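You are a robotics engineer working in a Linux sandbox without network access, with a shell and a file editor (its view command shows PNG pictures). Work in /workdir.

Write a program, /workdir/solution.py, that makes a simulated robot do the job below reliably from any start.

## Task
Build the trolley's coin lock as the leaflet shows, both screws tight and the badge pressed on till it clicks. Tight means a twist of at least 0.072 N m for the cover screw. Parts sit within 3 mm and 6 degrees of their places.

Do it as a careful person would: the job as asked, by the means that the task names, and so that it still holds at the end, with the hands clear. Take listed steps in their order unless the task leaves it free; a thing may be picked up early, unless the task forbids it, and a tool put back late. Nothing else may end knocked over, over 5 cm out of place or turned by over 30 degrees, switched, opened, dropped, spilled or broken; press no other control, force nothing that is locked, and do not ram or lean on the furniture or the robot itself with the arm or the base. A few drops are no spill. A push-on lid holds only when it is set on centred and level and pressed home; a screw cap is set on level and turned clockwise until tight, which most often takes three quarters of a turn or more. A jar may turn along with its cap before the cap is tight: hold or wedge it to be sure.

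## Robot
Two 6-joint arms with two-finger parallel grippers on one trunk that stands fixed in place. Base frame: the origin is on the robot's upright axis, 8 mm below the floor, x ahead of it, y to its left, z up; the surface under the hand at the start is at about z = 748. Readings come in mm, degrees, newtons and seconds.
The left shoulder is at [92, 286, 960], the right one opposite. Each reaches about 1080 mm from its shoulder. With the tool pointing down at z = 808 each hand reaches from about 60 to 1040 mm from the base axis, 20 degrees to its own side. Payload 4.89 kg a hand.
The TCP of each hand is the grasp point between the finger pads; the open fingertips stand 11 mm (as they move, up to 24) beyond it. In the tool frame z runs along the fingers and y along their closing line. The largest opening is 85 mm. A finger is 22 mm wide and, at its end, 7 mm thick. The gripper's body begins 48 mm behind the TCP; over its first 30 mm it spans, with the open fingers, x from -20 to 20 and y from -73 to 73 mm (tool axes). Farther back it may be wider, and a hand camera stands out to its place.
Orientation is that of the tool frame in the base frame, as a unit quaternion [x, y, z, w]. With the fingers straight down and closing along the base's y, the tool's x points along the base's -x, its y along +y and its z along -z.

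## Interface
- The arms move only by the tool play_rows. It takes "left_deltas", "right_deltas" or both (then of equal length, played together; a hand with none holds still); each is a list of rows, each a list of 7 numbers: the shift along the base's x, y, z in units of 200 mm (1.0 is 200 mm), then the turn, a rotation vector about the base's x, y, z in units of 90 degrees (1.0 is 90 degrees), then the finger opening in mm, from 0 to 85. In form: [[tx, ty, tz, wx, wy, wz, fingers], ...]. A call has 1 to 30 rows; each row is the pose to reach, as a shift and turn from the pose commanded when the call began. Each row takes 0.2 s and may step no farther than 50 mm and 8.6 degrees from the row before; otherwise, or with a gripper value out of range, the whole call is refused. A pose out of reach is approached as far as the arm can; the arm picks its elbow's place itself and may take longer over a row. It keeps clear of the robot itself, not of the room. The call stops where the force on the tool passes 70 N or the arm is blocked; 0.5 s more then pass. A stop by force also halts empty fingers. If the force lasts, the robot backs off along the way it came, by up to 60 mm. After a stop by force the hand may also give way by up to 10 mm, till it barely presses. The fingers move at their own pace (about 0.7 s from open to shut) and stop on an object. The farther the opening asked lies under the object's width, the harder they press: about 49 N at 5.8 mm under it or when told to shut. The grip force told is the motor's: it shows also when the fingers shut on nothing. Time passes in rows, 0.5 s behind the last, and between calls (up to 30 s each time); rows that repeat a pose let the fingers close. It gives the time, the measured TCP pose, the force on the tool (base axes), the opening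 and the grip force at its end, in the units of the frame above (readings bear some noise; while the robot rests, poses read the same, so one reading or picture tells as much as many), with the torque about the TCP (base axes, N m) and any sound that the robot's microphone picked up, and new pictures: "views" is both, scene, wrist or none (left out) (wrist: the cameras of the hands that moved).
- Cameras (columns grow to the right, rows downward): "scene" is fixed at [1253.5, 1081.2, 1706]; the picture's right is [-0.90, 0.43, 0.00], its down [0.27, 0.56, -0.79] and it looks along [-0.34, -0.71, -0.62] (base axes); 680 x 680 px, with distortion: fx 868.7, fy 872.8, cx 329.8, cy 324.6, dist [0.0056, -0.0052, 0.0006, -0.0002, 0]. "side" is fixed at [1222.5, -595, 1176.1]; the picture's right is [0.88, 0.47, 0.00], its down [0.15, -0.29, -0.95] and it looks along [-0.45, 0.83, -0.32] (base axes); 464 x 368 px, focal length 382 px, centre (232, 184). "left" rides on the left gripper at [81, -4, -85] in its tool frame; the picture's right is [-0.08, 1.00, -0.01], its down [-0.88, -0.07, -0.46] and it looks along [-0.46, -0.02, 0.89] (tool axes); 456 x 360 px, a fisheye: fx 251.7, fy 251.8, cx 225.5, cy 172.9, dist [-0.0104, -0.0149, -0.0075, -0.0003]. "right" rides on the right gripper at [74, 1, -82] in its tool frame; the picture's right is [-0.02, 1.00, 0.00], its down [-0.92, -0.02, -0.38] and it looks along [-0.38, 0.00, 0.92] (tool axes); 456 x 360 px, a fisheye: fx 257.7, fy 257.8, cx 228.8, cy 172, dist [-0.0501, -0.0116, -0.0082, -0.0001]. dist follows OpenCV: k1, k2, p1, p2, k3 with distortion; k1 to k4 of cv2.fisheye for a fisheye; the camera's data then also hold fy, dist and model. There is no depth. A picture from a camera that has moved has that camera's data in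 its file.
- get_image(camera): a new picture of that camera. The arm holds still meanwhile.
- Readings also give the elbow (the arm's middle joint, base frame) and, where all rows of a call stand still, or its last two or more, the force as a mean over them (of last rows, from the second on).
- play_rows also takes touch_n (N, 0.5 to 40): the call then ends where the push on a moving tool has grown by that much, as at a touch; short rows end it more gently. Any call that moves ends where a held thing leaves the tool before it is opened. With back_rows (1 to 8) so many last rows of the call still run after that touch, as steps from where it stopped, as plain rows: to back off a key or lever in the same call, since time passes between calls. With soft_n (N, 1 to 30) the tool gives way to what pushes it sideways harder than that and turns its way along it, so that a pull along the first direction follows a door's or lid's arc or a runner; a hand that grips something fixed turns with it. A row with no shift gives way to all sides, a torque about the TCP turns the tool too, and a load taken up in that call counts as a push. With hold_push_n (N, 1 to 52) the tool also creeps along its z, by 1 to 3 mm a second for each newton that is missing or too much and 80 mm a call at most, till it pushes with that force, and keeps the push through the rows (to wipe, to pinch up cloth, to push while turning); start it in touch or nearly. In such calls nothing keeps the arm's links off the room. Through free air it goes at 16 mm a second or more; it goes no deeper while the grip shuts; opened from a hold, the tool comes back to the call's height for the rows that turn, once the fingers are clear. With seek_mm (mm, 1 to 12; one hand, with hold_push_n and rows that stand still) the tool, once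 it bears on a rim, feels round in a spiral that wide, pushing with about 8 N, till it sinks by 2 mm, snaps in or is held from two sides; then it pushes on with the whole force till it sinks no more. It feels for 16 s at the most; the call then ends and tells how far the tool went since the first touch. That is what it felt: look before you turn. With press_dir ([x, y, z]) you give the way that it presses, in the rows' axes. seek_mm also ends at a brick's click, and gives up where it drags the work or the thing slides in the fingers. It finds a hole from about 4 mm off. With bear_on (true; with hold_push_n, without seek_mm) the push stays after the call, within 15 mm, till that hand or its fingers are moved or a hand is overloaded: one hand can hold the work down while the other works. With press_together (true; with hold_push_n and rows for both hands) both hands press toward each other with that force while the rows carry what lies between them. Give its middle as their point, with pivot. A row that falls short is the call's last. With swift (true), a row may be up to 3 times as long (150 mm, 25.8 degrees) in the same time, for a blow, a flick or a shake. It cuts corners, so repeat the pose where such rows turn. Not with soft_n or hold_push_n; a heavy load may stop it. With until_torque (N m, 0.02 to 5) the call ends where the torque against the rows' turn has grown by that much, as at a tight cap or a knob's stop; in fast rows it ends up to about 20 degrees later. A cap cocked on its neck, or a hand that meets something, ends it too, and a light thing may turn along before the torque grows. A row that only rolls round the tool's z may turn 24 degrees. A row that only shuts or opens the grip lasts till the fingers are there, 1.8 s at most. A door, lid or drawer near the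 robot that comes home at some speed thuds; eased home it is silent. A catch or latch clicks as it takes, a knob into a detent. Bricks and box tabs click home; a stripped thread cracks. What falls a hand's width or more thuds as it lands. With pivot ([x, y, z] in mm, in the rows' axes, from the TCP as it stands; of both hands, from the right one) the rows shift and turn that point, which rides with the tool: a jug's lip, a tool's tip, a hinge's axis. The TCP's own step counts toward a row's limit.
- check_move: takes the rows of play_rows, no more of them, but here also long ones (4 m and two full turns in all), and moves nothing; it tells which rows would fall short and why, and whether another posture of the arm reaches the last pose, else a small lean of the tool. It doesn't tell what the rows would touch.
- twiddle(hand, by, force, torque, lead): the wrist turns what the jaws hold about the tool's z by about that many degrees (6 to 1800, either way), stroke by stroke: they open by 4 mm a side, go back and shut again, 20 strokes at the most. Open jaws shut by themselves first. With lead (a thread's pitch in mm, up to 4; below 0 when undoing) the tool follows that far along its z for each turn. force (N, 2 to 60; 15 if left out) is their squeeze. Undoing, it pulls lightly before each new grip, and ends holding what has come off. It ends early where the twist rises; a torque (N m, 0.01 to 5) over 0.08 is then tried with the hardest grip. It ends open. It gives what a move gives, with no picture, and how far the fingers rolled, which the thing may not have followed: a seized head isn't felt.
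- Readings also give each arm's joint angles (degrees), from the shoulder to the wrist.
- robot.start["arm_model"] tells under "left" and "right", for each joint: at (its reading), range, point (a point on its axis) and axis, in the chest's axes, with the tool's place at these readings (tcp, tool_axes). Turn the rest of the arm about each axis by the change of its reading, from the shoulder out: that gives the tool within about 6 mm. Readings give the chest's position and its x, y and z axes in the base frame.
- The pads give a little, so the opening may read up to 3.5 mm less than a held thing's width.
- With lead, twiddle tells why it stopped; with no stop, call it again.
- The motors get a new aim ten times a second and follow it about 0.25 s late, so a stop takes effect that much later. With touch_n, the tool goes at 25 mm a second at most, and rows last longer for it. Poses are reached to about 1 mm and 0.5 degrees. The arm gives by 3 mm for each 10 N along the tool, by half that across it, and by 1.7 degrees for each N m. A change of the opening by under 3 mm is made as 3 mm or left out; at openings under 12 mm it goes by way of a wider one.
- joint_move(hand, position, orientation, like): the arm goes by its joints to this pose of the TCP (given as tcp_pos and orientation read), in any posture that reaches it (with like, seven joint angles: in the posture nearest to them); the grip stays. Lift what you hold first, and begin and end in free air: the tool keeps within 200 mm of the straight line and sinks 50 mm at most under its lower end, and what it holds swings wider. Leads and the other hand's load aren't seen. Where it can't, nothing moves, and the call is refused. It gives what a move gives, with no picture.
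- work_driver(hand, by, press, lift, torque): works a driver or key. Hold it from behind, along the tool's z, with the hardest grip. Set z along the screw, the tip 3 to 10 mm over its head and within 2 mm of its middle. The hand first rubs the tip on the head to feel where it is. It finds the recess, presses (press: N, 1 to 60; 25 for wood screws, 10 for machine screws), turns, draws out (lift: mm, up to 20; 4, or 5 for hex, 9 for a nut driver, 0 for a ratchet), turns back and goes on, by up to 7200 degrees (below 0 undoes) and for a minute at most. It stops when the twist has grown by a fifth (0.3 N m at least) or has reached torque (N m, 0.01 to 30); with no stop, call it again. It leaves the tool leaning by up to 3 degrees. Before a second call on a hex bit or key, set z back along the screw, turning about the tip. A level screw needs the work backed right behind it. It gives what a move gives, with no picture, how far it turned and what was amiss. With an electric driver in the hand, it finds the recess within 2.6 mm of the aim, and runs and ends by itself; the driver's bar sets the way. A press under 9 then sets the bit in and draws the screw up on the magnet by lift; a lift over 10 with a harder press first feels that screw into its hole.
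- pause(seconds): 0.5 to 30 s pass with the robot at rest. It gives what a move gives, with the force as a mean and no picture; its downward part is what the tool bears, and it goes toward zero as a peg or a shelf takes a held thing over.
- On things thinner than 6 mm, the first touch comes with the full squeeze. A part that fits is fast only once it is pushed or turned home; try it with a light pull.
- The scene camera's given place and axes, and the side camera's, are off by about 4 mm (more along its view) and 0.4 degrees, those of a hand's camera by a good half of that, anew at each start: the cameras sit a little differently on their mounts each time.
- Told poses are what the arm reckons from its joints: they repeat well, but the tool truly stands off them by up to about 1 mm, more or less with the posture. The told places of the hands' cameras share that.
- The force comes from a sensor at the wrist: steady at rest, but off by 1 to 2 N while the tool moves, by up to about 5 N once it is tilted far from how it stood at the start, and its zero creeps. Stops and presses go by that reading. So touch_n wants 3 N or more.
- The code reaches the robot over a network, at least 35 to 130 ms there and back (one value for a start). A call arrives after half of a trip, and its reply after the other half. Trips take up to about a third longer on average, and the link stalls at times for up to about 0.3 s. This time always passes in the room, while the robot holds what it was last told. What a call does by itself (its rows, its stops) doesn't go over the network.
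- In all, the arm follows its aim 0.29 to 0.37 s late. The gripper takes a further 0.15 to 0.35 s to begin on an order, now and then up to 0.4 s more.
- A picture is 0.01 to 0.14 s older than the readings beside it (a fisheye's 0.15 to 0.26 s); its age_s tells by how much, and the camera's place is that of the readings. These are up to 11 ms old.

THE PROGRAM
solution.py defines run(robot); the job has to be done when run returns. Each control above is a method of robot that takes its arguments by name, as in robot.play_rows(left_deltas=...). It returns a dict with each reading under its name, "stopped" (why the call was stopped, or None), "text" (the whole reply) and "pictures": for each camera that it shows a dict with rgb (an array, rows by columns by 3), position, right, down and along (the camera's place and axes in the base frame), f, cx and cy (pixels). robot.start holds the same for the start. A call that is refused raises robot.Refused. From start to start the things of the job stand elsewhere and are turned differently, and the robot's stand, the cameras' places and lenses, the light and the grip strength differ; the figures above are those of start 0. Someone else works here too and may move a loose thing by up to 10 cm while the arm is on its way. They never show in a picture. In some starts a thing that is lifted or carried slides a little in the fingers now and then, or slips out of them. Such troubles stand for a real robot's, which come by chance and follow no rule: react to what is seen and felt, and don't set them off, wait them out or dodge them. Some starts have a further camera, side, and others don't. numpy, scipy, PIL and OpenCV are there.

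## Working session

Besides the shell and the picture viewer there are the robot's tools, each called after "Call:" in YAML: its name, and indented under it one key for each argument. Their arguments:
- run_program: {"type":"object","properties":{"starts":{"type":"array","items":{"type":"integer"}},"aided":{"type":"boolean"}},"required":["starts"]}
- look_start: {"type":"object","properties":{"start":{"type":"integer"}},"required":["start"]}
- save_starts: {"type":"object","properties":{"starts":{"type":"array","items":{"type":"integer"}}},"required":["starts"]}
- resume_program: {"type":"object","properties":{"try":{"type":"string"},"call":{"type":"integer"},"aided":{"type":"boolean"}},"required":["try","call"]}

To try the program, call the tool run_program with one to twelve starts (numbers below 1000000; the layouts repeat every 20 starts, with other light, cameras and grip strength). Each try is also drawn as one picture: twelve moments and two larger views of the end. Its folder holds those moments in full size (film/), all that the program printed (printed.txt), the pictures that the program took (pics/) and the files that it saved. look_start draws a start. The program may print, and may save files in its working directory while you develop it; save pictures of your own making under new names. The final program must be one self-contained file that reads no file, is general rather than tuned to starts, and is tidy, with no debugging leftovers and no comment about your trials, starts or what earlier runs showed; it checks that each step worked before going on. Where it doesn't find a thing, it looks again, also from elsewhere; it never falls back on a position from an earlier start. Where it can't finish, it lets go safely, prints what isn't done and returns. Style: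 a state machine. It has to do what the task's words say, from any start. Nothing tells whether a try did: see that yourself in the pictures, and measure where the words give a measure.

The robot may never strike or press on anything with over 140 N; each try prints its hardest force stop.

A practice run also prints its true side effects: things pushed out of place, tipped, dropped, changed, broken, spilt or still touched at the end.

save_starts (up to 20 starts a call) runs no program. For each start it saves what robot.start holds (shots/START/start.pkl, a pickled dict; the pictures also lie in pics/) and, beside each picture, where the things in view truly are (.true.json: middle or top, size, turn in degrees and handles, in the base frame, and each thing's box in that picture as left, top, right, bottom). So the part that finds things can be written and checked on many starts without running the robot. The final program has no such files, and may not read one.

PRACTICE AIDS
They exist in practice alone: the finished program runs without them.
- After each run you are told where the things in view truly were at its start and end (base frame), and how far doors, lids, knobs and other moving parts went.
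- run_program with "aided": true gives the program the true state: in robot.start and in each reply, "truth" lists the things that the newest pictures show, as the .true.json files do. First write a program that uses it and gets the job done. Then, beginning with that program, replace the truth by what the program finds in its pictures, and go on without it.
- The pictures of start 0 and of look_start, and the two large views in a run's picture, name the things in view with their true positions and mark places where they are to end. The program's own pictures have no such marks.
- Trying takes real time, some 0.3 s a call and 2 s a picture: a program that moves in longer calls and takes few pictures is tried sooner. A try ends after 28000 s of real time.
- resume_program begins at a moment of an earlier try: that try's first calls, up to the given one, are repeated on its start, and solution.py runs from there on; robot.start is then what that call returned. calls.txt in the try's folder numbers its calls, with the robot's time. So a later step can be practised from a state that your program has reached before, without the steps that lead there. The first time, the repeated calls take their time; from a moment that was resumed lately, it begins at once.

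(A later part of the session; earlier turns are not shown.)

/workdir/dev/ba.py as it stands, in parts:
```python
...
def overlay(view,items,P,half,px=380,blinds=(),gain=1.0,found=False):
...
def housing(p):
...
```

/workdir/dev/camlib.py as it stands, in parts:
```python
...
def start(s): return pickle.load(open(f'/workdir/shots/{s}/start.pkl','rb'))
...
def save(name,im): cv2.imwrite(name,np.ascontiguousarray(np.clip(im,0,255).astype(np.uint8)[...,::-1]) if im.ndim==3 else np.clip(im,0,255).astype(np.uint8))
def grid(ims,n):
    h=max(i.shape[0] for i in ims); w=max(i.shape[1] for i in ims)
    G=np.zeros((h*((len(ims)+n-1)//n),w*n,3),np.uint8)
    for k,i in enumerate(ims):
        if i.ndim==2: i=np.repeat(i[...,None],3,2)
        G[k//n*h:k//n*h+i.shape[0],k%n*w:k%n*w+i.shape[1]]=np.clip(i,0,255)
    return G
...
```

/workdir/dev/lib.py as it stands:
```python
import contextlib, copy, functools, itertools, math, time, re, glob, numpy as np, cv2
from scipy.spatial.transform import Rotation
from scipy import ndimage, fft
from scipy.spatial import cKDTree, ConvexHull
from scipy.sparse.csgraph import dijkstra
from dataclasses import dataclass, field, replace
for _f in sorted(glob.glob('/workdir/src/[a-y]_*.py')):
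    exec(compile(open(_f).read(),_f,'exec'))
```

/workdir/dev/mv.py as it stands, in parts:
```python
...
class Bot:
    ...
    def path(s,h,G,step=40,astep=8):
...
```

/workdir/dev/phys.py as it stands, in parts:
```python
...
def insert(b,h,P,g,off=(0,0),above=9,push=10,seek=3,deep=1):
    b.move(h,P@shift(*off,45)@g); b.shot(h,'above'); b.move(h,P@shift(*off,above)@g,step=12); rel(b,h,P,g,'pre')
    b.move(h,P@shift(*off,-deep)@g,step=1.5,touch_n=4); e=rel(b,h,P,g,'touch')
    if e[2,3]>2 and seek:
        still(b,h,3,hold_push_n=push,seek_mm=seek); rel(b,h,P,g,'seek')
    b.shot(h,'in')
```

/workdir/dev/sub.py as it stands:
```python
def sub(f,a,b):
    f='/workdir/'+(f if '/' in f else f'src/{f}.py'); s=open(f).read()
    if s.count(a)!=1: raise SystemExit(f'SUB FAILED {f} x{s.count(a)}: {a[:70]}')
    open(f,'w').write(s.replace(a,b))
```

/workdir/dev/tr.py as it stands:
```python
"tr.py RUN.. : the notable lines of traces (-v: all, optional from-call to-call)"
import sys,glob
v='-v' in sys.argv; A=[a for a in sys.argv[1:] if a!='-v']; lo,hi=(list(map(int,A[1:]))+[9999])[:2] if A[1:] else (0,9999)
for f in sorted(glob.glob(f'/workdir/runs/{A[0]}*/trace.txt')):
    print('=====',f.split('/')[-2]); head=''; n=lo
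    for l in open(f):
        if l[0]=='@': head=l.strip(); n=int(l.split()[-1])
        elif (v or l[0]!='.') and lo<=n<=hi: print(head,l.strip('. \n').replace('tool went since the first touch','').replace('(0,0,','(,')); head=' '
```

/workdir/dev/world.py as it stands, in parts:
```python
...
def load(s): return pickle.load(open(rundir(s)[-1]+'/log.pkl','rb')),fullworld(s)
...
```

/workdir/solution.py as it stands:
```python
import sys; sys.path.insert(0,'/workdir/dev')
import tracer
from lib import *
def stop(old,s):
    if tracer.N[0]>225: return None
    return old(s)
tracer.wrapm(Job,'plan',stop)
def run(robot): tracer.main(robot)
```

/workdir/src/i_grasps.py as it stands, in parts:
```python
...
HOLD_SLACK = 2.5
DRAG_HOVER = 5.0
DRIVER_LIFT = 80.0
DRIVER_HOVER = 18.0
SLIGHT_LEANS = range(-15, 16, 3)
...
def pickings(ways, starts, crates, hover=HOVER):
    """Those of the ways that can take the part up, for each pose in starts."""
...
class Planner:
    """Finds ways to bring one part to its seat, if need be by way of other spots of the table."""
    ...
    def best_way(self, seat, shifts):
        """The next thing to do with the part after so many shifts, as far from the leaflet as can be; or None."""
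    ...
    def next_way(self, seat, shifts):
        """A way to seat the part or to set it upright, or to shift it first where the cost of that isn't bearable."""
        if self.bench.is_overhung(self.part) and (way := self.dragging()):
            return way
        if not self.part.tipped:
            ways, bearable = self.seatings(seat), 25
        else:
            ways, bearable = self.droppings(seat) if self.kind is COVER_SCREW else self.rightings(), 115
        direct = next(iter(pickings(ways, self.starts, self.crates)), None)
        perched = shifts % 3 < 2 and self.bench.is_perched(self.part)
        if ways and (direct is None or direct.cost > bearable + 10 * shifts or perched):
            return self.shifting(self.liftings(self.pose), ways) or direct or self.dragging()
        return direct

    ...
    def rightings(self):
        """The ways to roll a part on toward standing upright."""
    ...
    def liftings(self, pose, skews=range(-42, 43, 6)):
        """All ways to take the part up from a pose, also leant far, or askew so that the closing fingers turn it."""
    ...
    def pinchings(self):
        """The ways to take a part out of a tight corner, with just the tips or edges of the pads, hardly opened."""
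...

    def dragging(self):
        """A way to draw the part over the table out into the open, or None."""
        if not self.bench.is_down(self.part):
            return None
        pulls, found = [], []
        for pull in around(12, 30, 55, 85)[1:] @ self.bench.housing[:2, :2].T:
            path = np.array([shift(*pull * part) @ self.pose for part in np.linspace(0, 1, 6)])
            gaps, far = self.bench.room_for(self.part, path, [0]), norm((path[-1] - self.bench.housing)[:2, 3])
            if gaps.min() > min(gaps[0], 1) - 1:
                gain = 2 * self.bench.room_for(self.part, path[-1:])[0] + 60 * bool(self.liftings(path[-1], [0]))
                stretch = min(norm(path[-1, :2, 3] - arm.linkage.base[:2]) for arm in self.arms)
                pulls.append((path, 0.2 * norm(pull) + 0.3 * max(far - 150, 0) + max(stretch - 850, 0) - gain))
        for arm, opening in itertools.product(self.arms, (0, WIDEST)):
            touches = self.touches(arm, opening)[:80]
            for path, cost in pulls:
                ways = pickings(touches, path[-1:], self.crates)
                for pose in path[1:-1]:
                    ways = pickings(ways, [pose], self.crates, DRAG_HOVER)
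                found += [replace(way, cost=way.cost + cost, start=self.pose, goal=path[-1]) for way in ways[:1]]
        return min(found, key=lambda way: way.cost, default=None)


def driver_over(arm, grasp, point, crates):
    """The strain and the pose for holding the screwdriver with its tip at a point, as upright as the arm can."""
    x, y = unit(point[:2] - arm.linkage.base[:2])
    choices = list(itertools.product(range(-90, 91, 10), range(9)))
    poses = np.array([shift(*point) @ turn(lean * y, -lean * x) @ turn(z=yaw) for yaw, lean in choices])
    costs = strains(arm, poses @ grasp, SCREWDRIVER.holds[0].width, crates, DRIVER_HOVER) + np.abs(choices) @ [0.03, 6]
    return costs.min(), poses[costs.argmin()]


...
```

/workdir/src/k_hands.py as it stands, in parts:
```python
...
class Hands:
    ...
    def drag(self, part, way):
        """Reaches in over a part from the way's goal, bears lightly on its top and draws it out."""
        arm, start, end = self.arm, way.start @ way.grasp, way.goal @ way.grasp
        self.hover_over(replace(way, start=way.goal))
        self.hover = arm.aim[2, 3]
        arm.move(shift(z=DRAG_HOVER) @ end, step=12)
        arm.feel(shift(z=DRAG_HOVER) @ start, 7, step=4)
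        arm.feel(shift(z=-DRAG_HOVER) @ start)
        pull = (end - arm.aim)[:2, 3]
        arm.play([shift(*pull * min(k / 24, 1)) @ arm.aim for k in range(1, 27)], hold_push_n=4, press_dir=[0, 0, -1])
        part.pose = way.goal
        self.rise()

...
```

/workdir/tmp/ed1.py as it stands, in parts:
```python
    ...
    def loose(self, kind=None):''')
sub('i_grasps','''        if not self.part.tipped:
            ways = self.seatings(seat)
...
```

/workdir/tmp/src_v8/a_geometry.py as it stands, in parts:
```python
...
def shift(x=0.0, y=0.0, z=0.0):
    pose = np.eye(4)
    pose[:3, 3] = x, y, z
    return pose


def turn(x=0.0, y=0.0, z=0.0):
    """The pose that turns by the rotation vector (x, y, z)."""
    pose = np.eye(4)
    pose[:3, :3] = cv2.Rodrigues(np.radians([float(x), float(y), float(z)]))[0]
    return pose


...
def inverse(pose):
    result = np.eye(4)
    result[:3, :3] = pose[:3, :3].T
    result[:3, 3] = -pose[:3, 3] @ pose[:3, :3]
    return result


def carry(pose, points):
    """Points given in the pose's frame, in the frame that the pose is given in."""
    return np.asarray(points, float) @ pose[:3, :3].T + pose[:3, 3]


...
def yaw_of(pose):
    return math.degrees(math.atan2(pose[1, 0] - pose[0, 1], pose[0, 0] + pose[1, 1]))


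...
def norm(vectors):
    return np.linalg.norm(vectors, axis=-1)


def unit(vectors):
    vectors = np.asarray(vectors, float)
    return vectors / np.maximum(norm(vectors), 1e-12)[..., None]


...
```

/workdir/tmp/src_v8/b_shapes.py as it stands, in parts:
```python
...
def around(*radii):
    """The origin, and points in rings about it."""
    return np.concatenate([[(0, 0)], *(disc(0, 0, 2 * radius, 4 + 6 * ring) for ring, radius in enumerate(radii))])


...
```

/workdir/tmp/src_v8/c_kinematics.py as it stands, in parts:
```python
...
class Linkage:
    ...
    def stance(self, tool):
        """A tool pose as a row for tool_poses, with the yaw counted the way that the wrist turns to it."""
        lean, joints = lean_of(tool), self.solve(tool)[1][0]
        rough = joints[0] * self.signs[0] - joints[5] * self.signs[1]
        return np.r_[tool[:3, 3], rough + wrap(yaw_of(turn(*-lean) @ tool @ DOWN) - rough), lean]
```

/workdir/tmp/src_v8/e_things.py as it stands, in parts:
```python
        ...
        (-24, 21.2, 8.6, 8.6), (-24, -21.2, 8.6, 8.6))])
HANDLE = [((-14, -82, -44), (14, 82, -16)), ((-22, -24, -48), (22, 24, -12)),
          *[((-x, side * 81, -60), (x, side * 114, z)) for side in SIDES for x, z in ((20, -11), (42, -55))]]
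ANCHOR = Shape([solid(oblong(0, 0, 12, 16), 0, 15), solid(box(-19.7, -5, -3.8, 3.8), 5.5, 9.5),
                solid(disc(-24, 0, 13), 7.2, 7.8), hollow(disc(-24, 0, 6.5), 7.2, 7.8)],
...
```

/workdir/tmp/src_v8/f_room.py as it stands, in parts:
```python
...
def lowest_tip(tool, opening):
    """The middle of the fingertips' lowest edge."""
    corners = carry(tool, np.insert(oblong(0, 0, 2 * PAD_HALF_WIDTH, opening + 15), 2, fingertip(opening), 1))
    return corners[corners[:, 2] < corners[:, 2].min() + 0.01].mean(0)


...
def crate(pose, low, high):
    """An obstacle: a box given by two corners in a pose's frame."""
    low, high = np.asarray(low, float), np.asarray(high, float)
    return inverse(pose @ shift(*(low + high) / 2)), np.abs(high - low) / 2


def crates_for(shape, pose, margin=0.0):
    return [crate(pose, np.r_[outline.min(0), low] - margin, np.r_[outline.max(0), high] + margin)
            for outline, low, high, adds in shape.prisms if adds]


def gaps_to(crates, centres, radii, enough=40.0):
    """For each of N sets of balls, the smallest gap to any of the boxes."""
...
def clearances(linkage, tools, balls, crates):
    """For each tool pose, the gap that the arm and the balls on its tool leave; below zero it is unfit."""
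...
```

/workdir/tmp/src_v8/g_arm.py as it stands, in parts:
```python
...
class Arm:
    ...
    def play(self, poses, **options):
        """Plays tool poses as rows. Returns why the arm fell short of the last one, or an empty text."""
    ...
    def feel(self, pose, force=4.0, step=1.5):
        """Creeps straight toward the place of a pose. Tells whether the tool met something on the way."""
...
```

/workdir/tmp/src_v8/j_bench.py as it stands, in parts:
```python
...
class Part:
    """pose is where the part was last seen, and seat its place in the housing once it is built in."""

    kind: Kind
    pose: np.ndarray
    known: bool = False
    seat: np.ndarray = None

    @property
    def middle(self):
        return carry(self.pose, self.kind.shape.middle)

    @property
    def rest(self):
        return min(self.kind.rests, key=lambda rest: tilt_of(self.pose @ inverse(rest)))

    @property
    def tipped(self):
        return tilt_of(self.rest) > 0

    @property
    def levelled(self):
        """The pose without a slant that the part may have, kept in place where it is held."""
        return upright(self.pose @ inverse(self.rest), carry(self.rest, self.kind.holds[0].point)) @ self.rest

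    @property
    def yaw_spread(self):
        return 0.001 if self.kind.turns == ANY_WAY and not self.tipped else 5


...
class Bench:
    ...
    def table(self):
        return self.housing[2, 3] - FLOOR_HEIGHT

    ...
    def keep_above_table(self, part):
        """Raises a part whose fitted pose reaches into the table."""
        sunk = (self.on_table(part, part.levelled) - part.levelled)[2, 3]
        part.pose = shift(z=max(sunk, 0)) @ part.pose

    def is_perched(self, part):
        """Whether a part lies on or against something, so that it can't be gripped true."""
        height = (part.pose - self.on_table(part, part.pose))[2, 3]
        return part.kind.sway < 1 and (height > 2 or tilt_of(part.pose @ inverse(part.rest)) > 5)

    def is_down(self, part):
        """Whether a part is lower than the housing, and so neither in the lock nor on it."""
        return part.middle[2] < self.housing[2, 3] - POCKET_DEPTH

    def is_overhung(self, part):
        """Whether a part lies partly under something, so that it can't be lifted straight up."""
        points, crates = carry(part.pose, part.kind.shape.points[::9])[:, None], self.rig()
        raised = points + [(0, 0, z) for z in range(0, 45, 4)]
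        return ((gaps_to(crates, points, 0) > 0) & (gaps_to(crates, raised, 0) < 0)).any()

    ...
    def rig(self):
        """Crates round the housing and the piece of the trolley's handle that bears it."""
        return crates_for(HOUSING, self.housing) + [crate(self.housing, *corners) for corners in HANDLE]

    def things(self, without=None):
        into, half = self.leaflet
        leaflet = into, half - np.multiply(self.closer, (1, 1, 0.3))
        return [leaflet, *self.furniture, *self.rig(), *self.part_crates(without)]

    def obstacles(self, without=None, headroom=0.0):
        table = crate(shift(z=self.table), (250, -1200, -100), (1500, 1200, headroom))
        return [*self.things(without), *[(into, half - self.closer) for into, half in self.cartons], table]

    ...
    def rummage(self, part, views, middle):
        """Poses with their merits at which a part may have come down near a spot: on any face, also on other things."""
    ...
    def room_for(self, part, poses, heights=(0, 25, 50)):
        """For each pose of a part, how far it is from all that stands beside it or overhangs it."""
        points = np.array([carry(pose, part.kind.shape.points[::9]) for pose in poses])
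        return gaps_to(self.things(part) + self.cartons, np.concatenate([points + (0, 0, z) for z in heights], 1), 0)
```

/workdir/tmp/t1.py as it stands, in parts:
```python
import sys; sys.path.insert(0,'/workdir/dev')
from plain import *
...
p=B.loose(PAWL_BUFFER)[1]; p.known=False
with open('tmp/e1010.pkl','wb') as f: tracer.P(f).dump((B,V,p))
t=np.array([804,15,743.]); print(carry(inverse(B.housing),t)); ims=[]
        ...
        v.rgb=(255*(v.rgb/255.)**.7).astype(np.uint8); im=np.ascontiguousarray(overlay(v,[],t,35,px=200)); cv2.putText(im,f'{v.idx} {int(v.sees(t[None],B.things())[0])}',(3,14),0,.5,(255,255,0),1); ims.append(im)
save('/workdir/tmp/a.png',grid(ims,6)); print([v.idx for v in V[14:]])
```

Call:
run_program:
  starts: [1010]
  aided: true

```text
start 1010: the program ran to its end; ended at 529 s after 240 calls; force stops 0; side effects: none; picture: runs/055_start1010/film.png
truly, at the start (base frame, mm): coin drawer middle [877.0, -229.0, 747.0], turned 61.0 degrees; locking slide middle [982.0, -229.0, 747.0], turned 51.0 degrees; chain anchor middle [808.0, -374.0, 747.0], turned 71.0 degrees; pawl buffer middle [903.0, 128.0, 750.0], turned 83.0 degrees; pawl middle [780.0, -239.0, 745.0], turned 89.0 degrees; pawl buffer middle [908.0, 173.0, 750.0], turned 83.0 degrees; pawl middle [784.0, -301.0, 745.0], turned 91.0 degrees; guide plate middle [953.0, 275.0, 744.0], turned 91.0 degrees; lock cover middle [687.0, 157.0, 753.0], turned 93.0 degrees; cover screw middle [892.0, 39.0, 759.0], turned 83.0 degrees; cover screw middle [897.0, 84.0, 759.0], turned 83.0 degrees; coin badge middle [724.0, -423.0, 745.0], turned 8.0 degrees; electric cross screwdriver middle [769.0, 262.0, 898.0], turned 83.0 degrees; way bar (green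 end pushed in: it drives in; red: o middle [773.0, 262.0, 848.0], slid to 5.0 (shut -5.0, open 5.0); leaflet middle [586.0, -102.0, 873.0], turned 86.0 degrees; cross screwdriver middle [776.0, 347.0, 840.0], turned 83.0 degrees
truly, at the end (base frame, mm): coin drawer middle [877.0, -229.0, 747.0], turned 61.0 degrees; locking slide middle [758.0, -56.0, 802.0], turned -96.0 degrees; chain anchor middle [714.0, -51.0, 802.0], turned 83.0 degrees; pawl buffer middle [903.0, 128.0, 750.0], turned 83.0 degrees; pawl middle [780.0, -239.0, 745.0], turned 89.0 degrees; pawl buffer middle [749.0, -33.0, 802.0], turned 146.0 degrees; pawl middle [784.0, -301.0, 745.0], turned 91.0 degrees; guide plate middle [953.0, 275.0, 744.0], turned 91.0 degrees; lock cover middle [687.0, 157.0, 753.0], turned 93.0 degrees; cover screw middle [892.0, 39.0, 759.0], turned 83.0 degrees; cover screw middle [897.0, 84.0, 759.0], turned 83.0 degrees; coin badge middle [724.0, -423.0, 745.0], turned 8.0 degrees; leaflet middle [586.0, -102.0, 873.0], turned 86.0 degrees; way bar (green end pushed in: it drives in; red: o middle [773.0, 262.0, 848.0], slid to 5.0 (shut -5.0, open 5.0); electric cross screwdriver middle [769.0, 262.0, 898.0], turned 83.0 degrees; electric cross screwdriver shaft middle [768.0, 263.0, 794.0], turned to 0.0 degrees (shut 0.0, open 360.0)
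truly, parts that move: way bar (green end pushed in: it drives in; red: o slides from -5 (shut) to 5 (open) mm: 5 at the start, 5 to 5 on the way, 5 at the end; electric cross screwdriver shaft turns from 0 (shut) to 360 (open) degrees: 0 at the start, 0 to 0 on the way, 0 at the end
Trouble: what the right hand held slipped out
Trouble: what the right hand held slipped out
Trouble: what the right hand held slipped out
```

```bash
cd /workdir && cp tmp/solution_v9.py solution.py; python dev/tr.py 055 | cut -c1-220
```

```text
===== 055_start1010
@approach slide 59 > stopped in row 7 (right hand): the held thing left the tool
  take right cost 28 [ 980 -230  767 -129   14  -11] (0, 0, 9) w 28.7/36 F 0.0 closer 0
  TROUBLE what the right hand held slipped out
@seek_part slide 71 rummage [24, 25, 26] 0.84@[ 981 -229  747]/3 0.71@[ 981 -229  747]/179 0.41@[ 988 -234  747]/3 true(0.2,-1.0,0.4)y-0t0
  rummage [27, 28, 29] 0.85@[ 981 -229  746]/0 0.70@[ 981 -229  746]/180 0.11@[ 988 -235  747]/1 true(0.1,-0.6,1.1)y-0t0
@seat slide 98 > heard: thud
  > stopped in row 11 (right hand): the held thing left the tool
  TROUBLE what the right hand held slipped out
@seek_part slide 99 rummage [34, 35, 36] 0.70@[ 850 -139  744]/91 0.34@[757 -55 796]/167 0.29@[756 -55 797]/12 true(0.2,-0.9,0.3)y-1t90
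  rummage [37, 38, 39] 0.73@[ 849 -139  743]/93 0.30@[ 770 -150  793]/99 0.17@[822 -83 805]/177 true(0.7,-0.8,1.0)y1t90
@approach slide 115 take right cost 97 [ 850 -138  762   85    0    0] (0, 0, 9) w 36.0/36 F 30.7 closer 0
@set_down slide 125 #44 load 0.89 CH (-0.1,0,0.1)(0,-6.2,-0.1) true(0.5,0,0.4)y-20t90
@approach slide 134 take right cost 78 [ 883 -152  763  -96   48   -5] (0, 0, 9) w 36.0/36 F 32.7 closer 0
@approach slide 171 > stopped in row 7 (right hand): the held thing left the tool
  take right cost 0 [ 905 -144  769  -46    0    0] (-7, 0, 11.5) w 1.2/10 F 0.0 closer 0
  TROUBLE what the right hand held slipped out
@seek_part slide 181 rummage [56, 57, 58] 0.85@[ 899 -140  745]/0 0.73@[ 899 -140  745]/180 0.25@[ 904 -147  746]/1 true(0,-1.2,1.6)y-0t0
  rummage [59, 60, 61] 0.82@[ 899 -140  746]/0 0.68@[ 899 -140  746]/180 0.25@[ 905 -146  746]/179 true(-0.1,-1.4,0.8)y-0t0
@seat buffer 230 release (-1.0,-3.3,0.4) F (-0.5,-1.9,-0.1)
@inspect buffer 237 END calls 240 pics 74 t 529 real 613
```

```bash
cd /workdir && cat > tmp/t.py <<'E'
import sys; sys.path.insert(0,'/workdir/dev')
from world import *
import lib
np.set_printoptions(suppress=True,precision=1,linewidth=200)
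class U(pickle.Unpickler):
    def persistent_load(s,k): return getattr(lib,k)
B,V,p=U(open('tmp/e1010.pkl','rb')).load()
by={v.idx:v for v in V}
st=pickle.load(open('shots/1010/start.pkl','rb'))
class R: start=st; Refused=Exception
arms=[Arm(R,h,dict(st)) for h in('left','right')]
vs=[by[i] for i in(147,149,152)]
T,m=B.rummage(p,vs,np.array([804,15,739.]))[0]; p.pose=T; p.known=True; B.keep_above_table(p)
h=inverse(B.housing); print('in housing',carry(h,p.middle),'axis',(h@p.pose)[:3,2],'yaw housing',yaw_of(B.housing),'overhung',B.is_overhung(p),'perched',B.is_perched(p))
P=Planner(arms,B,p); seat=B.housing@STEPS[2][1]
def d(w): return None if w is None else (w.arm.hand,round(w.cost),w.opening,w.hold.line,w.arm.linkage.stance(w.start@w.grasp).round(),None if w.goal is None else (h@w.goal-h@w.start)[:3,3],w.drags)
r=P.rightings(); print(len(r)); print('direct',[d(w) for w in pickings(r,P.starts,P.crates)[:2]])
print('lift',[d(w) for w in P.liftings(P.pose)[:3]]); print('pinch',[d(w) for w in P.pinchings()[:3]]); print('drag',d(P.dragging()))
print('best',d(P.best_way(seat,0)))
ims=[]
for i in (152,159,162,171,174,177,185,187,205,213,215,253):
    v=by[i]; im=np.ascontiguousarray(overlay(v,[(BUFFER,T)] if i in(152,171,185,213) else [],p.middle,40,px=300)); cv2.putText(im,str(i),(3,14),0,.5,(255,255,0),1); ims.append(im)
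save('tmp/a.png',grid(ims,4))
E
python tmp/t.py
```

```text
Traceback (most recent call last):
  File "/workdir/tmp/t.py", line 11, in <module>
    arms=[Arm(R,h,dict(st)) for h in('left','right')]
          ~~~^^^^^^^^^^^^^^
  File "/workdir/src/g_arm.py", line 81, in __init__
    self.mount = inverse(self.tool) @ View(self.picture()).told
                                           ~~~~~~~~~~~~^^
  File "/workdir/src/g_arm.py", line 167, in picture
    return self.robot.get_image(camera=self.hand)["pictures"][self.hand]
           ^^^^^^^^^^^^^^^^^^^^
AttributeError: type object 'R' has no attribute 'get_image'
```

View /workdir/tmp/a.png

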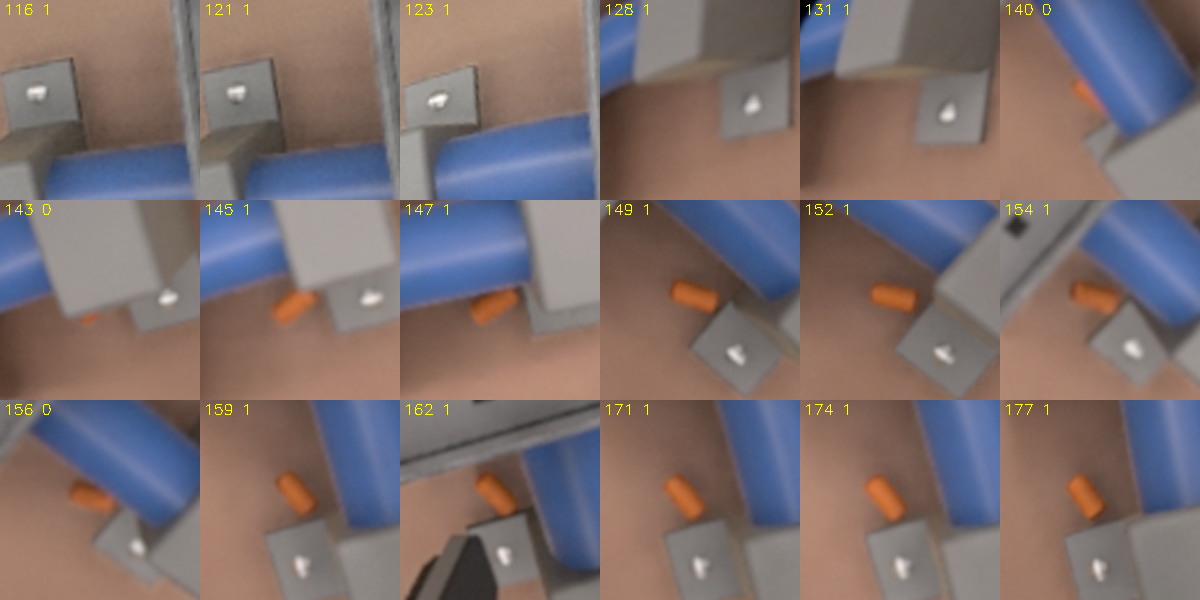

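```bash
cd /workdir && sed -i 's/^class R: start=st; Refused=Exception/class R: start=st; Refused=Exception; get_image=staticmethod(lambda camera: st)/' tmp/t.py && python tmp/t.py
```

```text
in housing [ 26.2  73.1 -56. ] axis [ 0.4 -0.9 -0. ] yaw housing -6.7103154249469315 overhung False perched False
21
direct []
lift []
pinch []
drag ('left', 37, 85.0, (0, 1, 0), array([ 767.,   34.,  774., -120.,   10.,   17.]), array([12.,  0., -0.]), True)
best ('left', 37, 85.0, (0, 1, 0), array([ 767.,   34.,  774., -120.,   10.,   17.]), array([12.,  0., -0.]), True)
```

View /workdir/tmp/a.png

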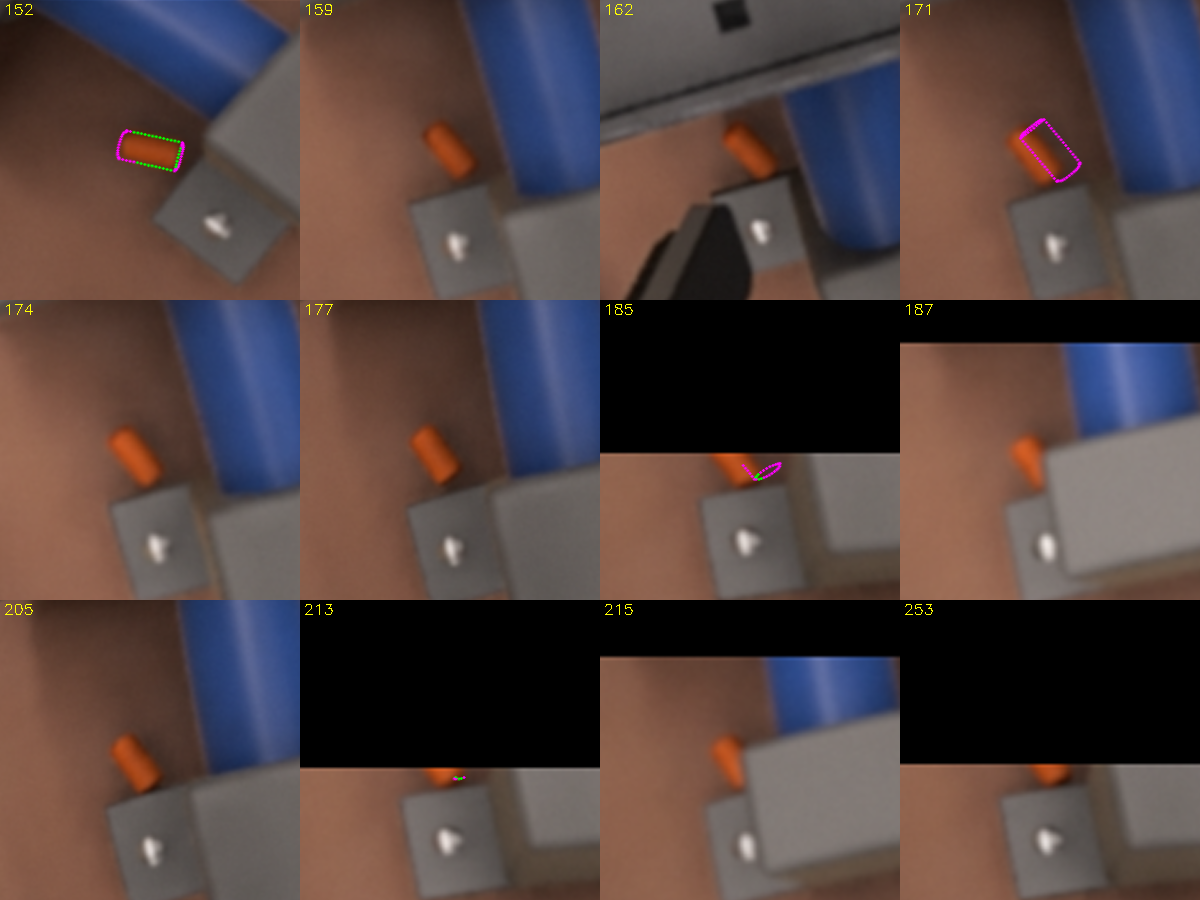

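```bash
cd /workdir && cp -r src tmp/src_v9 && cat dev/sub.py && sed -n 72,178p src/g_arm.py && grep -n "def around" -A6 src/a_geometry.py src/b_shapes.py; cat tmp/rd.py
```

```text
def sub(f,a,b):
    f='/workdir/'+(f if '/' in f else f'src/{f}.py'); s=open(f).read()
    if s.count(a)!=1: raise SystemExit(f'SUB FAILED {f} x{s.count(a)}: {a[:70]}')
    open(f,'w').write(s.replace(a,b))


class Arm:
    """One arm with its gripper and camera. readings is shared by both arms and holds the newest reply."""

    def __init__(self, robot, hand, readings):
        self.robot, self.hand, self.readings = robot, hand, readings
        self.linkage = Linkage(readings["arm_model"][hand], np.array(readings["chest position"], float))
        self.aim, self.opening = self.tool, WIDEST
        self.mount = inverse(self.tool) @ View(self.picture()).told
        self.side = np.sign(self.linkage.base[1])
        self.correction, self.sounds = np.eye(4), ""

    def reading(self, name):
        return np.array(self.readings[f"{self.hand}_{name}"], float)

    @property
    def tool(self):
        pose = shift(*self.reading("tcp_pos"))
        pose[:3, :3] = Rotation.from_quat(self.reading("orientation")).as_matrix()
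        return pose

    @property
    def width(self):
        return float(np.clip(self.reading("grip_width"), 0, WIDEST))

    def balls(self, opening=None):
        return gripper_balls(self.width if opening is None else opening, self.mount[:3, 3])

    def call(self, control, **arguments):
        """Runs a control of the robot. Returns why it stopped, or an empty text."""
        reply = getattr(self.robot, control)(**arguments)
        self.readings.update(reply)
        self.sounds += str(reply.get("heard") or "")
        stopped = reply["stopped"] or ""
        if "left the tool" in stopped:
            self.aim = self.tool
            raise Slipped(f"what the {self.hand} hand held slipped out")
        return stopped

    def play(self, poses, **options):
        """Plays tool poses as rows. Returns why the arm fell short of the last one, or an empty text."""
        if norm(self.aim[:3, 3] - self.tool[:3, 3]) > 6:
            self.aim = self.tool
        for first in range(0, len(poses), ROWS_PER_CALL):
            chunk, back = poses[first:first + ROWS_PER_CALL], inverse(self.aim)
            rows = [np.r_[(pose[:3, 3] - self.aim[:3, 3]) / 200, rotation_of(pose @ back) / 90, self.opening].tolist()
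                    for pose in chunk]
            stopped = self.call("play_rows", **{f"{self.hand}_deltas": rows}, **options)
            stopped = stopped or "it leant on something" * ("leant on" in self.readings["text"])
            cramped = "out of reach" in self.readings["text"]
            self.aim = self.tool if stopped or cramped or "hold_push_n" in options else chunk[-1]
            if stopped or cramped and norm(self.aim[:3, 3] - chunk[-1][:3, 3]) > 4:
                return stopped or "out of reach"
        return ""

    def rest(self, rows=2, **options):
        return self.play([self.aim] * rows, **options)

    def grip(self, opening):
        self.opening = float(np.clip(opening, 0, WIDEST))
        self.rest(3)

    def ease(self):
        """Takes off a push that is left on the tool."""
        if norm(self.reading("force")) > 6:
            self.rest(8, hold_push_n=3, soft_n=2)

    def follow(self, stances, step=ROW_STEP):
        """Goes through the stances. Where it meets something, it backs off the way it came."""
        poses = poses_along(stances, step)
        short = self.play(poses + poses[-1:])
        if short or norm(self.reading("force")) > BRUSHING:
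            self.linkage.shunned.append(self.tool)
            reached = np.argmin([norm((pose - self.tool)[:3] @ [100, 0, 100, 1]) for pose in poses])
            self.play(poses_along([self.linkage.stance(pose) for pose in (self.tool, poses[max(reached - 4, 0)])], 12))
            raise Blocked(f"the {self.hand} arm was stopped ({short or 'it touches something'})")
        miss = inverse(self.aim) @ self.tool
        if norm(miss[:3, 3]) > 1.4 or norm(rotation_of(miss)) > 1:
            wanted, self.aim = self.aim, self.tool
            self.play([wanted] * 3)

    def move(self, pose, step=ROW_STEP):
        self.follow([self.linkage.stance(self.aim), self.linkage.stance(pose)], step)

    def feel(self, pose, force=4.0, step=1.5):
        """Creeps straight toward the place of a pose. Tells whether the tool met something on the way."""
        start, way = self.aim, pose[:3, 3] - self.aim[:3, 3]
        count = 1 + int(norm(way) / step)
        stopped = self.play([shift(*way * k / count) @ start for k in range(1, count + 1)], touch_n=force)
        if "row's line" in stopped:
            self.aim = shift(*unit(way) * (unit(way) @ (self.tool - start)[:3, 3])) @ start
        return bool(stopped)

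    def picture(self):
        return self.robot.get_image(camera=self.hand)["pictures"][self.hand]

    def correct(self, correction, views):
        """Takes up a correction of the camera's place, also for views already taken."""
        self.correction = correction
        for view in views:
            view.pose = view.told @ correction

    def look(self):
        view = View(self.picture(), self.correction, [crate(self.tool, *ends) for ends in gripper_crates(self.width)])
        view.tool, view.width = self.tool, self.width
        return view
src/b_shapes.py:20:def around(*radii):
src/b_shapes.py-21-    """The origin, and points in rings about it."""
src/b_shapes.py-22-    return np.concatenate([[(0, 0)], *(disc(0, 0, 2 * radius, 4 + 6 * ring) for ring, radius in enumerate(radii))])
src/b_shapes.py-23-
src/b_shapes.py-24-
src/b_shapes.py-25-def solid(outline, low, high):
src/b_shapes.py-26-    return np.asarray(outline, float), low, high, True
import sys,os; sys.path.insert(0,'/workdir/dev')
from cache import *
def case(i):
    rng=np.random.default_rng(i); B,arms=getbench(40+i%20); k=int(rng.integers(12))
    for kind,seat in STEPS[:k]: p=B.loose(kind)[0]; p.pose,p.seat=B.housing@seat,seat
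    kind,seat=STEPS[k]; p=B.loose(kind)[0]; rests=[r for r in kind.rests[kind is COVER_SCREW:] if not 30<tilt_of(r)<70]; rest=rests[rng.integers(len(rests))]; p.known=True
    while True:
        u=rng.random()**2; at=p.middle*u+B.housing[:3,3]*(1-u); xy=at[:2]+rng.normal(0,50,2)
        T=level(*xy,B.table,rng.uniform(0,360))@shift(*-carry(rest,kind.shape.middle)[:2])@rest
        if gaps_to(B.things(p),carry(T,kind.shape.points)[None],0)[0]>0.5: break
    p.pose=T; return B,arms,p,seat
if __name__=='__main__':
  ids=eval(os.environ.get('IDS','range(60)')); n=[]; T0=time.time()
  for i in list(ids)[int(sys.argv[1])::2]:
    B,arms,p,seat=case(i); t=time.time(); at=carry(inverse(B.housing),p.middle)[:2].round().astype(int); ti=tilt_of(p.pose)
    c=chain(B,arms,p,seat,8); n.append(len(c))
    if c[-1] is None or len(c)>4 or os.environ.get('V'): print(i,p.kind.name.split()[-1],at,f't{ti:.0f}',','.join(('d' if w.drags else '')+desc(w) if w else 'NONE' for w in c),f'{time.time()-t:.0f}s',flush=True)
  print(np.bincount(n),time.time()-T0)
```

```bash
cd /workdir && cat > tmp/e.py <<'E'
import sys; sys.path.insert(0,'/workdir/dev')
from sub import sub
sub('i_grasps','DRAG_HOVER = 5.0\n','DRAG_HOVER = 5.0\nHOOK_DEPTH = 5.5\n')
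sub('i_grasps','''    def dragging(self):
        """A way to draw the part over the table out into the open, or None."""
''','''    def hooks(self, touches, path):
        """The touches that, once set back far enough, can reach down behind the part and follow it along a path."""
        heading, own = unit((path[-1] - path[0])[:3, 3]), crates_for(self.kind.shape, self.pose)
        backs, ways = np.outer(range(36), heading), []
        for way in touches:
            tool, balls = self.pose @ way.grasp, way.arm.balls(way.opening)
            gaps = gaps_to(own, carry(shift(z=-HOOK_DEPTH) @ tool, balls[:, :3]) - backs[:, None], balls[:, 3])
            back = backs[np.flatnonzero(gaps < 2).max(initial=0)]
            ways.append(replace(way, grasp=inverse(self.pose) @ shift(*-back) @ tool))
        for pose in path:
            ways = pickings(ways, [shift(z=-HOOK_DEPTH) @ pose], self.crates, HOOK_DEPTH + DRAG_HOVER)
        return ways

    def dragging(self):
        """A way to draw the part over the table out into the open, or None.

        A round part rolls away from under a fingertip, so it is drawn from behind wherever that can be done.
        """
''')
sub('i_grasps','''        for arm, opening in itertools.product(self.arms, (0, WIDEST)):
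            touches = self.touches(arm, opening)[:80]
            for path, cost in pulls:
                ways = pickings(touches, path[-1:], self.crates)
                for pose in path[1:-1]:
                    ways = pickings(ways, [pose], self.crates, DRAG_HOVER)
                found += [replace(way, cost=way.cost + cost, start=self.pose, goal=path[-1]) for way in ways[:1]]
        return min(found, key=lambda way: way.cost, default=None)
''','''        groups = [self.touches(arm, opening) for arm, opening in itertools.product(self.arms, (0, WIDEST))]
        if self.kind.turns == ANY_WAY:
            for path, _ in sorted(pulls, key=lambda pull: pull[1]):
                hooks = [way for touches in groups for way in self.hooks(touches[:200], path)]
                for way in pickings(hooks, path[-1:], self.crates)[:1]:
                    return replace(way, start=self.pose, goal=path[-1])
        for touches, (path, cost) in itertools.product(groups, pulls):
            ways = pickings(touches[:80], path[-1:], self.crates)
            for pose in path[1:-1]:
                ways = pickings(ways, [pose], self.crates, DRAG_HOVER)
            found += [replace(way, cost=way.cost + cost, start=self.pose, goal=path[-1]) for way in ways[:1]]
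        return min(found, key=lambda way: way.cost, default=None)
''')
E
python tmp/e.py; sed -i '/^ims=\[\]/,$d' tmp/t.py; sed -i "s/print('best',d(P.best_way(seat,0)))/t0=time.time(); print('best',d(P.best_way(seat,0)),time.time()-t0); print([len(P.touches(a,o)) for a in arms for o in(0,85)])/" tmp/t.py; cat >> tmp/t.py <<'E'
T,m=B.rummage(p,[by[i] for i in(171,174,177)],np.array([804,15,739.]))[0]; p.pose=T; B.keep_above_table(p); print(carry(h,p.middle))
t0=time.time(); print('best',d(Planner(arms,B,p).best_way(seat,0)),time.time()-t0)
E
sed -i 's/^T,m=B.rummage(p,\[by/p.known=False; T,m=B.rummage(p,[by/; s/p.pose=T; B.keep_above_table(p); print(carry/p.pose=T; p.known=True; B.keep_above_table(p); print(carry/' tmp/t.py; python tmp/t.py
```

```text
in housing [ 26.2  73.1 -56. ] axis [ 0.4 -0.9 -0. ] yaw housing -6.7103154249469315 overhung False perched False
21
direct []
lift []
pinch []
drag ('left', 33, 85.0, (0, 1, 0), array([ 776.,   14.,  772., -100.,    3.,   20.]), array([-12.,  -0.,   0.]), True)
best ('left', 33, 85.0, (0, 1, 0), array([ 776.,   14.,  772., -100.,    3.,   20.]), array([-12.,  -0.,   0.]), True) 7.152967929840088
[0, 12, 0, 12]
[ 30.5  73.3 -56. ]
best ('left', 41, 85.0, (0, 1, 0), array([ 780.,   13.,  772., -100.,    3.,   20.]), array([-12.,  -0.,   0.]), True) 7.960661172866821
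```

```bash
cd /workdir && cat > tmp/b1010.py <<'E'
import sys; sys.path.insert(0,'/workdir/dev')
from world import *
import lib
np.set_printoptions(suppress=True,precision=1,linewidth=200)
class U(pickle.Unpickler):
    def persistent_load(s,k): return getattr(lib,k)
B,V,p=U(open('/workdir/tmp/e1010.pkl','rb')).load()
by={v.idx:v for v in V}
st=pickle.load(open('/workdir/shots/1010/start.pkl','rb'))
class R: start=st; Refused=Exception; get_image=staticmethod(lambda camera: st)
arms=[Arm(R,h,dict(st)) for h in('left','right')]; h=inverse(B.housing); seat=B.housing@STEPS[2][1]
def d(w): return None if w is None else (w.arm.hand,round(w.cost),w.opening,w.hold.line,w.arm.linkage.stance(w.start@w.grasp).round(),None if w.goal is None else (h@w.goal-h@w.start)[:3,3],w.drags)
def see(tri):
    p.known=False; p.pose,m=B.rummage(p,[by[i] for i in tri],np.array([804,15,739.]))[0]; p.known=True; B.keep_above_table(p); print(carry(h,p.middle),(h@p.pose)[:3,2],round(m,2))
E
cat > tmp/t.py <<'E'
from b1010 import *
for i in (162,177,205,245,292):
    v=by[i]; print(i,arms[0].linkage.stance(v.tool).round(),'tip85',carry(h,lowest_tip(v.tool,85)),'tip0',carry(h,lowest_tip(v.tool,0)))
see((197,199,202))
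for a in arms:
  for o in (0,85):
    ws=Planner(arms,B,p).touches(a,o); print(a.hand,o,len(ws),[tuple(a.linkage.stance(w.start@w.grasp).round()[3:].astype(int).tolist()) for w in ws[:14]])
for cl in (0,4,8,12):
    B.closer=cl; P=Planner(arms,B,p); print(cl,len(P.liftings(P.pose)),len(P.pinchings()),[len(P.touches(a,o)) for a in arms for o in(0,85)])
B.closer=0
for a in arms:
    for lean in (0,10,20,30):
        T=[shift(*p.middle+[0,0,0])@turn(y=lean)@turn(z=y)@DOWN@shift(z=-24) for y in range(0,360,45)]
        print(a.hand,lean,clearances(a.linkage,T,np.array([[0,0,-100,1.]]),B.obstacles(p)).round())
E
cd tmp && python t.py
```

```text
162 [772.  11. 814.  80.   4.  20.] tip85 [ 36.4  55.  -12.2] tip0 [ -8.   57.5 -10. ]
177 [789. 101. 817.  80.   4.  20.] tip85 [ 43.7 156.5  -9. ] tip0 [ -0.7 159.1  -6.9]
205 [790. 103. 816.  80.   3.  20.] tip85 [ 45.1 170.3  -9.8] tip0 [  0.7 173.   -7.8]
245 [788. 103. 816.  80.   3.  20.] tip85 [ 43.7 170.1  -9.7] tip0 [ -0.7 172.5  -7.6]
292 [787. 104. 817.  80.   3.  19.] tip85 [ 41.3 159.5  -8.7] tip0 [ -3.1 161.8  -6.8]
[ 30.8  75.7 -56. ] [-0.4  0.9  0. ] 0.69
left 0 4 [(140, 0, 0), (-40, 0, 0), (140, -6, -8), (-40, -6, -8)]
left 85 36 [(60, 10, 17), (80, 3, 20), (100, -3, 20), (-120, 10, 17), (-100, 3, 20), (-80, -3, 20), (40, 15, 13), (-140, 15, 13), (60, 10, 17), (80, 3, 20), (100, -3, 20), (-120, 10, 17), (-100, 3, 20), (-80, -3, 20)]
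right 0 4 [(140, 0, 0), (-40, 0, 0), (140, -6, -8), (-40, -6, -8)]
right 85 24 [(60, 10, 17), (-120, 10, 17), (40, 15, 13), (-140, 15, 13), (60, 10, 17), (-120, 10, 17), (80, 3, 20), (-100, 3, 20), (60, 10, 17), (-120, 10, 17), (60, 10, 17), (-120, 10, 17), (60, 10, 17), (-120, 10, 17)]
0 0 0 [4, 36, 4, 24]
4 0 0 [4, 36, 4, 26]
8 0 0 [4, 36, 4, 30]
12 0 0 [4, 36, 4, 32]
left 0 [22. 22. 22. 22. 22. 22. 22. 22.]
left 10 [26. 26. 26. 26. 26. 26. 26. 26.]
left 20 [-118. -118. -118. -118. -118. -118. -118. -118.]
left 30 [-163. -163. -163. -163. -163. -163. -163. -163.]
right 0 [17. 17. 17. 17. 17. 17. 17. 17.]
right 10 [-13. -13. -13. -13. -13. -13. -13. -13.]
right 20 [-131. -131. -131. -131. -131. -131. -131. -131.]
right 30 [-176. -176. -176. -176. -176. -176. -176. -176.]
```

```bash
cd /workdir && cp tmp/src_v9/i_grasps.py src/i_grasps.py && cat > tmp/e.py <<'E'
import sys; sys.path.insert(0,'/workdir/dev')
from sub import sub
sub('i_grasps','DRAG_HOVER = 5.0\n','DRAG_HOVER = 5.0\nHOOK_DEPTH = 5.5\n')
s=open('/workdir/src/i_grasps.py').read()
a=s[s.index('    def dragging(self):'):s.index('\n\ndef driver_over')]
sub('i_grasps',a,'''    def hooks(self, touches, heading):
        """The touches, set back against a heading so far that the fingertip can sink down behind the part."""
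        own, backs, ways = crates_for(self.kind.shape, self.pose), np.outer(range(36), heading), []
        for way in touches:
            tool, balls = self.pose @ way.grasp, way.arm.balls(way.opening)
            gaps = gaps_to(own, carry(shift(z=-HOOK_DEPTH) @ tool, balls[:, :3]) - backs[:, None], balls[:, 3])
            back = backs[np.flatnonzero(gaps < 2).max(initial=0)]
            ways.append(replace(way, grasp=inverse(self.pose) @ shift(*-back) @ tool))
        return ways

    def pulls(self):
        """Straight paths over the table on which the part runs into nothing, with their costs."""
        bench, pulls = self.bench, []
        for pull in around(12, 30, 55, 85)[1:] @ bench.housing[:2, :2].T:
            path = np.array([shift(*pull * share) @ self.pose for share in np.linspace(0, 1, 6)])
            points = np.concatenate([carry(pose, self.kind.shape.points[::9]) for pose in path])
            overlaps = -gaps_to(bench.things(self.part) + bench.cartons, points[:, None], 0, 0.0).reshape(len(path), -1)
            if (overlaps.mean(1) < overlaps[0].mean() + 0.02).all():
                end = path[-1, :3, 3]
                gain = 2 * bench.room_for(self.part, path[-1:])[0] + 60 * bool(self.liftings(path[-1], [0]))
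                far = norm((end - bench.housing[:3, 3])[:2])
                stretch = min(norm((end - arm.linkage.base)[:2]) for arm in self.arms)
                repeats = sum(unit(pull) @ heading > 0.9 for heading in self.part.drawn)
                cost = 0.2 * norm(pull) + 0.3 * max(far - 150, 0) + max(stretch - 850, 0) + 30 * repeats
                pulls.append((path, cost - gain))
        return pulls

    def along(self, touches, path, depth):
        """The best of the touches that can follow a path while sunk by some depth, in a list."""
        ways = pickings(touches, path[-1:], self.crates)
        for pose in shift(z=-depth) @ path:
            ways = pickings(ways, [pose], self.crates, depth + DRAG_HOVER)
        return [replace(way, start=path[0], goal=path[-1]) for way in ways[:1]]

    def dragging(self):
        """A way to draw the part over the table out into the open, or None.

        A round part rolls away from under a fingertip, so it is better drawn from behind.
        """
        if not self.bench.is_down(self.part):
            return None
        groups, found = [self.touches(arm, opening)[:80] for arm in self.arms for opening in (0, WIDEST)], []
        for touches, (path, cost) in itertools.product(groups, self.pulls()):
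            found += [replace(way, cost=way.cost + cost) for way in self.along(touches, path, 0)]
            if self.kind.turns == ANY_WAY:
                hooks = self.hooks(touches, unit((path[-1] - path[0])[:3, 3]))
                found += [replace(way, cost=way.cost + cost - 60) for way in self.along(hooks, path, HOOK_DEPTH)]
        return min(found, key=lambda way: way.cost, default=None)
''')
sub('j_bench','''    """pose is where the part was last seen, and seat its place in the housing once it is built in."""
''','''    """pose is where the part was last seen, and seat its place in the housing once it is built in.

    drawn are the headings in which a finger has tried to draw it over the table.
    """
''')
sub('j_bench','    seat: np.ndarray = None\n','    seat: np.ndarray = None\n    drawn: tuple = ()\n')
sub('k_hands','''        arm.feel(shift(z=-DRAG_HOVER) @ start)
        pull = (end - arm.aim)[:2, 3]
        arm.play([shift(*pull * min(k / 24, 1)) @ arm.aim for k in range(1, 27)], hold_push_n=4, press_dir=[0, 0, -1])
        part.pose = way.goal
''','''        bears, pull = arm.feel(shift(z=-HOOK_DEPTH) @ start), (end - start)[:2, 3]
        rows = [shift(*pull * min(k / 24, 1)) @ arm.aim for k in range(1, 27)]
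        if bears:
            arm.play(rows, hold_push_n=4, press_dir=[0, 0, -1])
        else:
            arm.play(rows, touch_n=7)
        part.pose, part.drawn = way.goal, (*part.drawn, unit(pull))
''')
sub('k_hands','''"""Reaches in over a part from the way's goal, bears lightly on its top and draws it out."""''','''"""Reaches in over a part from the way's goal, comes down lightly on it or behind it, and draws it out."""''')
sub('e_things','''HANDLE = [((-14, -82, -44), (14, 82, -16)), ((-22, -24, -48), (22, 24, -12)),
          *[((-x, side * 81, -60), (x, side * 114, z)) for side in SIDES for x, z in ((20, -11), (42, -55))]]
''','''HANDLE = [(shift(), (-22, -24, -48), (22, 24, -12)),
          *[(shift(z=-30) @ turn(y=angle), (-14, -82, -5.8), (14, 82, 5.8)) for angle in range(0, 180, 45)],
          *[(turn(z=angle), (-x, 81, -60), (x, 114, z)) for angle in (0, 180) for x, z in ((20, -11), (42, -55))]]
''')
sub('j_bench','[crate(self.housing, *corners) for corners in HANDLE]','[crate(self.housing @ pose, *corners) for pose, *corners in HANDLE]')
E
python tmp/e.py; grep -n "HANDLE" -r src dev/*.py tmp/rd.py | cut -c1-120; cat > tmp/t.py <<'E'
from b1010 import *
for tri in((147,149,152),(197,199,202)):
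    see(tri); p.drawn=()
    for k in range(3):
        P=Planner(arms,B,p); t0=time.time(); w=P.best_way(seat,k); print(d(w),carry(h,lowest_tip(w.start@w.grasp,w.opening)),round(time.time()-t0),len(P.pinchings()))
        p.drawn+=(unit((w.goal-w.start)[:2,3]),)
E
cd tmp && python t.py
```

```text
src/e_things.py:26:HANDLE = [(shift(), (-22, -24, -48), (22, 24, -12)),
src/j_bench.py:198:        return crates_for(HOUSING, self.housing) + [crate(self.housing @ pose, *corners) for pose, *c
[ 26.1  73.2 -56. ] [ 0.4 -0.9  0. ] 0.62
('left', -73, 85.0, (0, 1, 0), array([765.,  17., 772.,  80.,   3.,  20.]), array([12.1, 84.1,  0. ]), True) [ 29.6  70.4 -53.7] 18 0
('left', -43, 85.0, (0, 1, 0), array([765.,  17., 772.,  80.,   3.,  20.]), array([12.1, 84.1,  0. ]), True) [ 29.6  70.4 -53.7] 18 0
('left', -17, 85.0, (0, 1, 0), array([ 776.,   14.,  772., -100.,    3.,   20.]), array([-12.,  -0.,   0.]), True) [ 41.   68.8 -53.7] 17 0
[ 30.8  75.7 -56. ] [-0.4  0.9  0. ] 0.69
('left', -93, 85.0, (0, 1, 0), array([767.,  22., 774.,  80.,   3.,  20.]), array([12.1, 84.1,  0. ]), True) [ 30.8  75.7 -52. ] 28 0
('left', -63, 85.0, (0, 1, 0), array([767.,  22., 774.,  80.,   3.,  20.]), array([12.1, 84.1,  0. ]), True) [ 30.8  75.7 -52. ] 29 0
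('left', -33, 85.0, (0, 1, 0), array([767.,  22., 774.,  80.,   3.,  20.]), array([12.1, 84.1,  0. ]), True) [ 30.8  75.7 -52. ] 28 0
```

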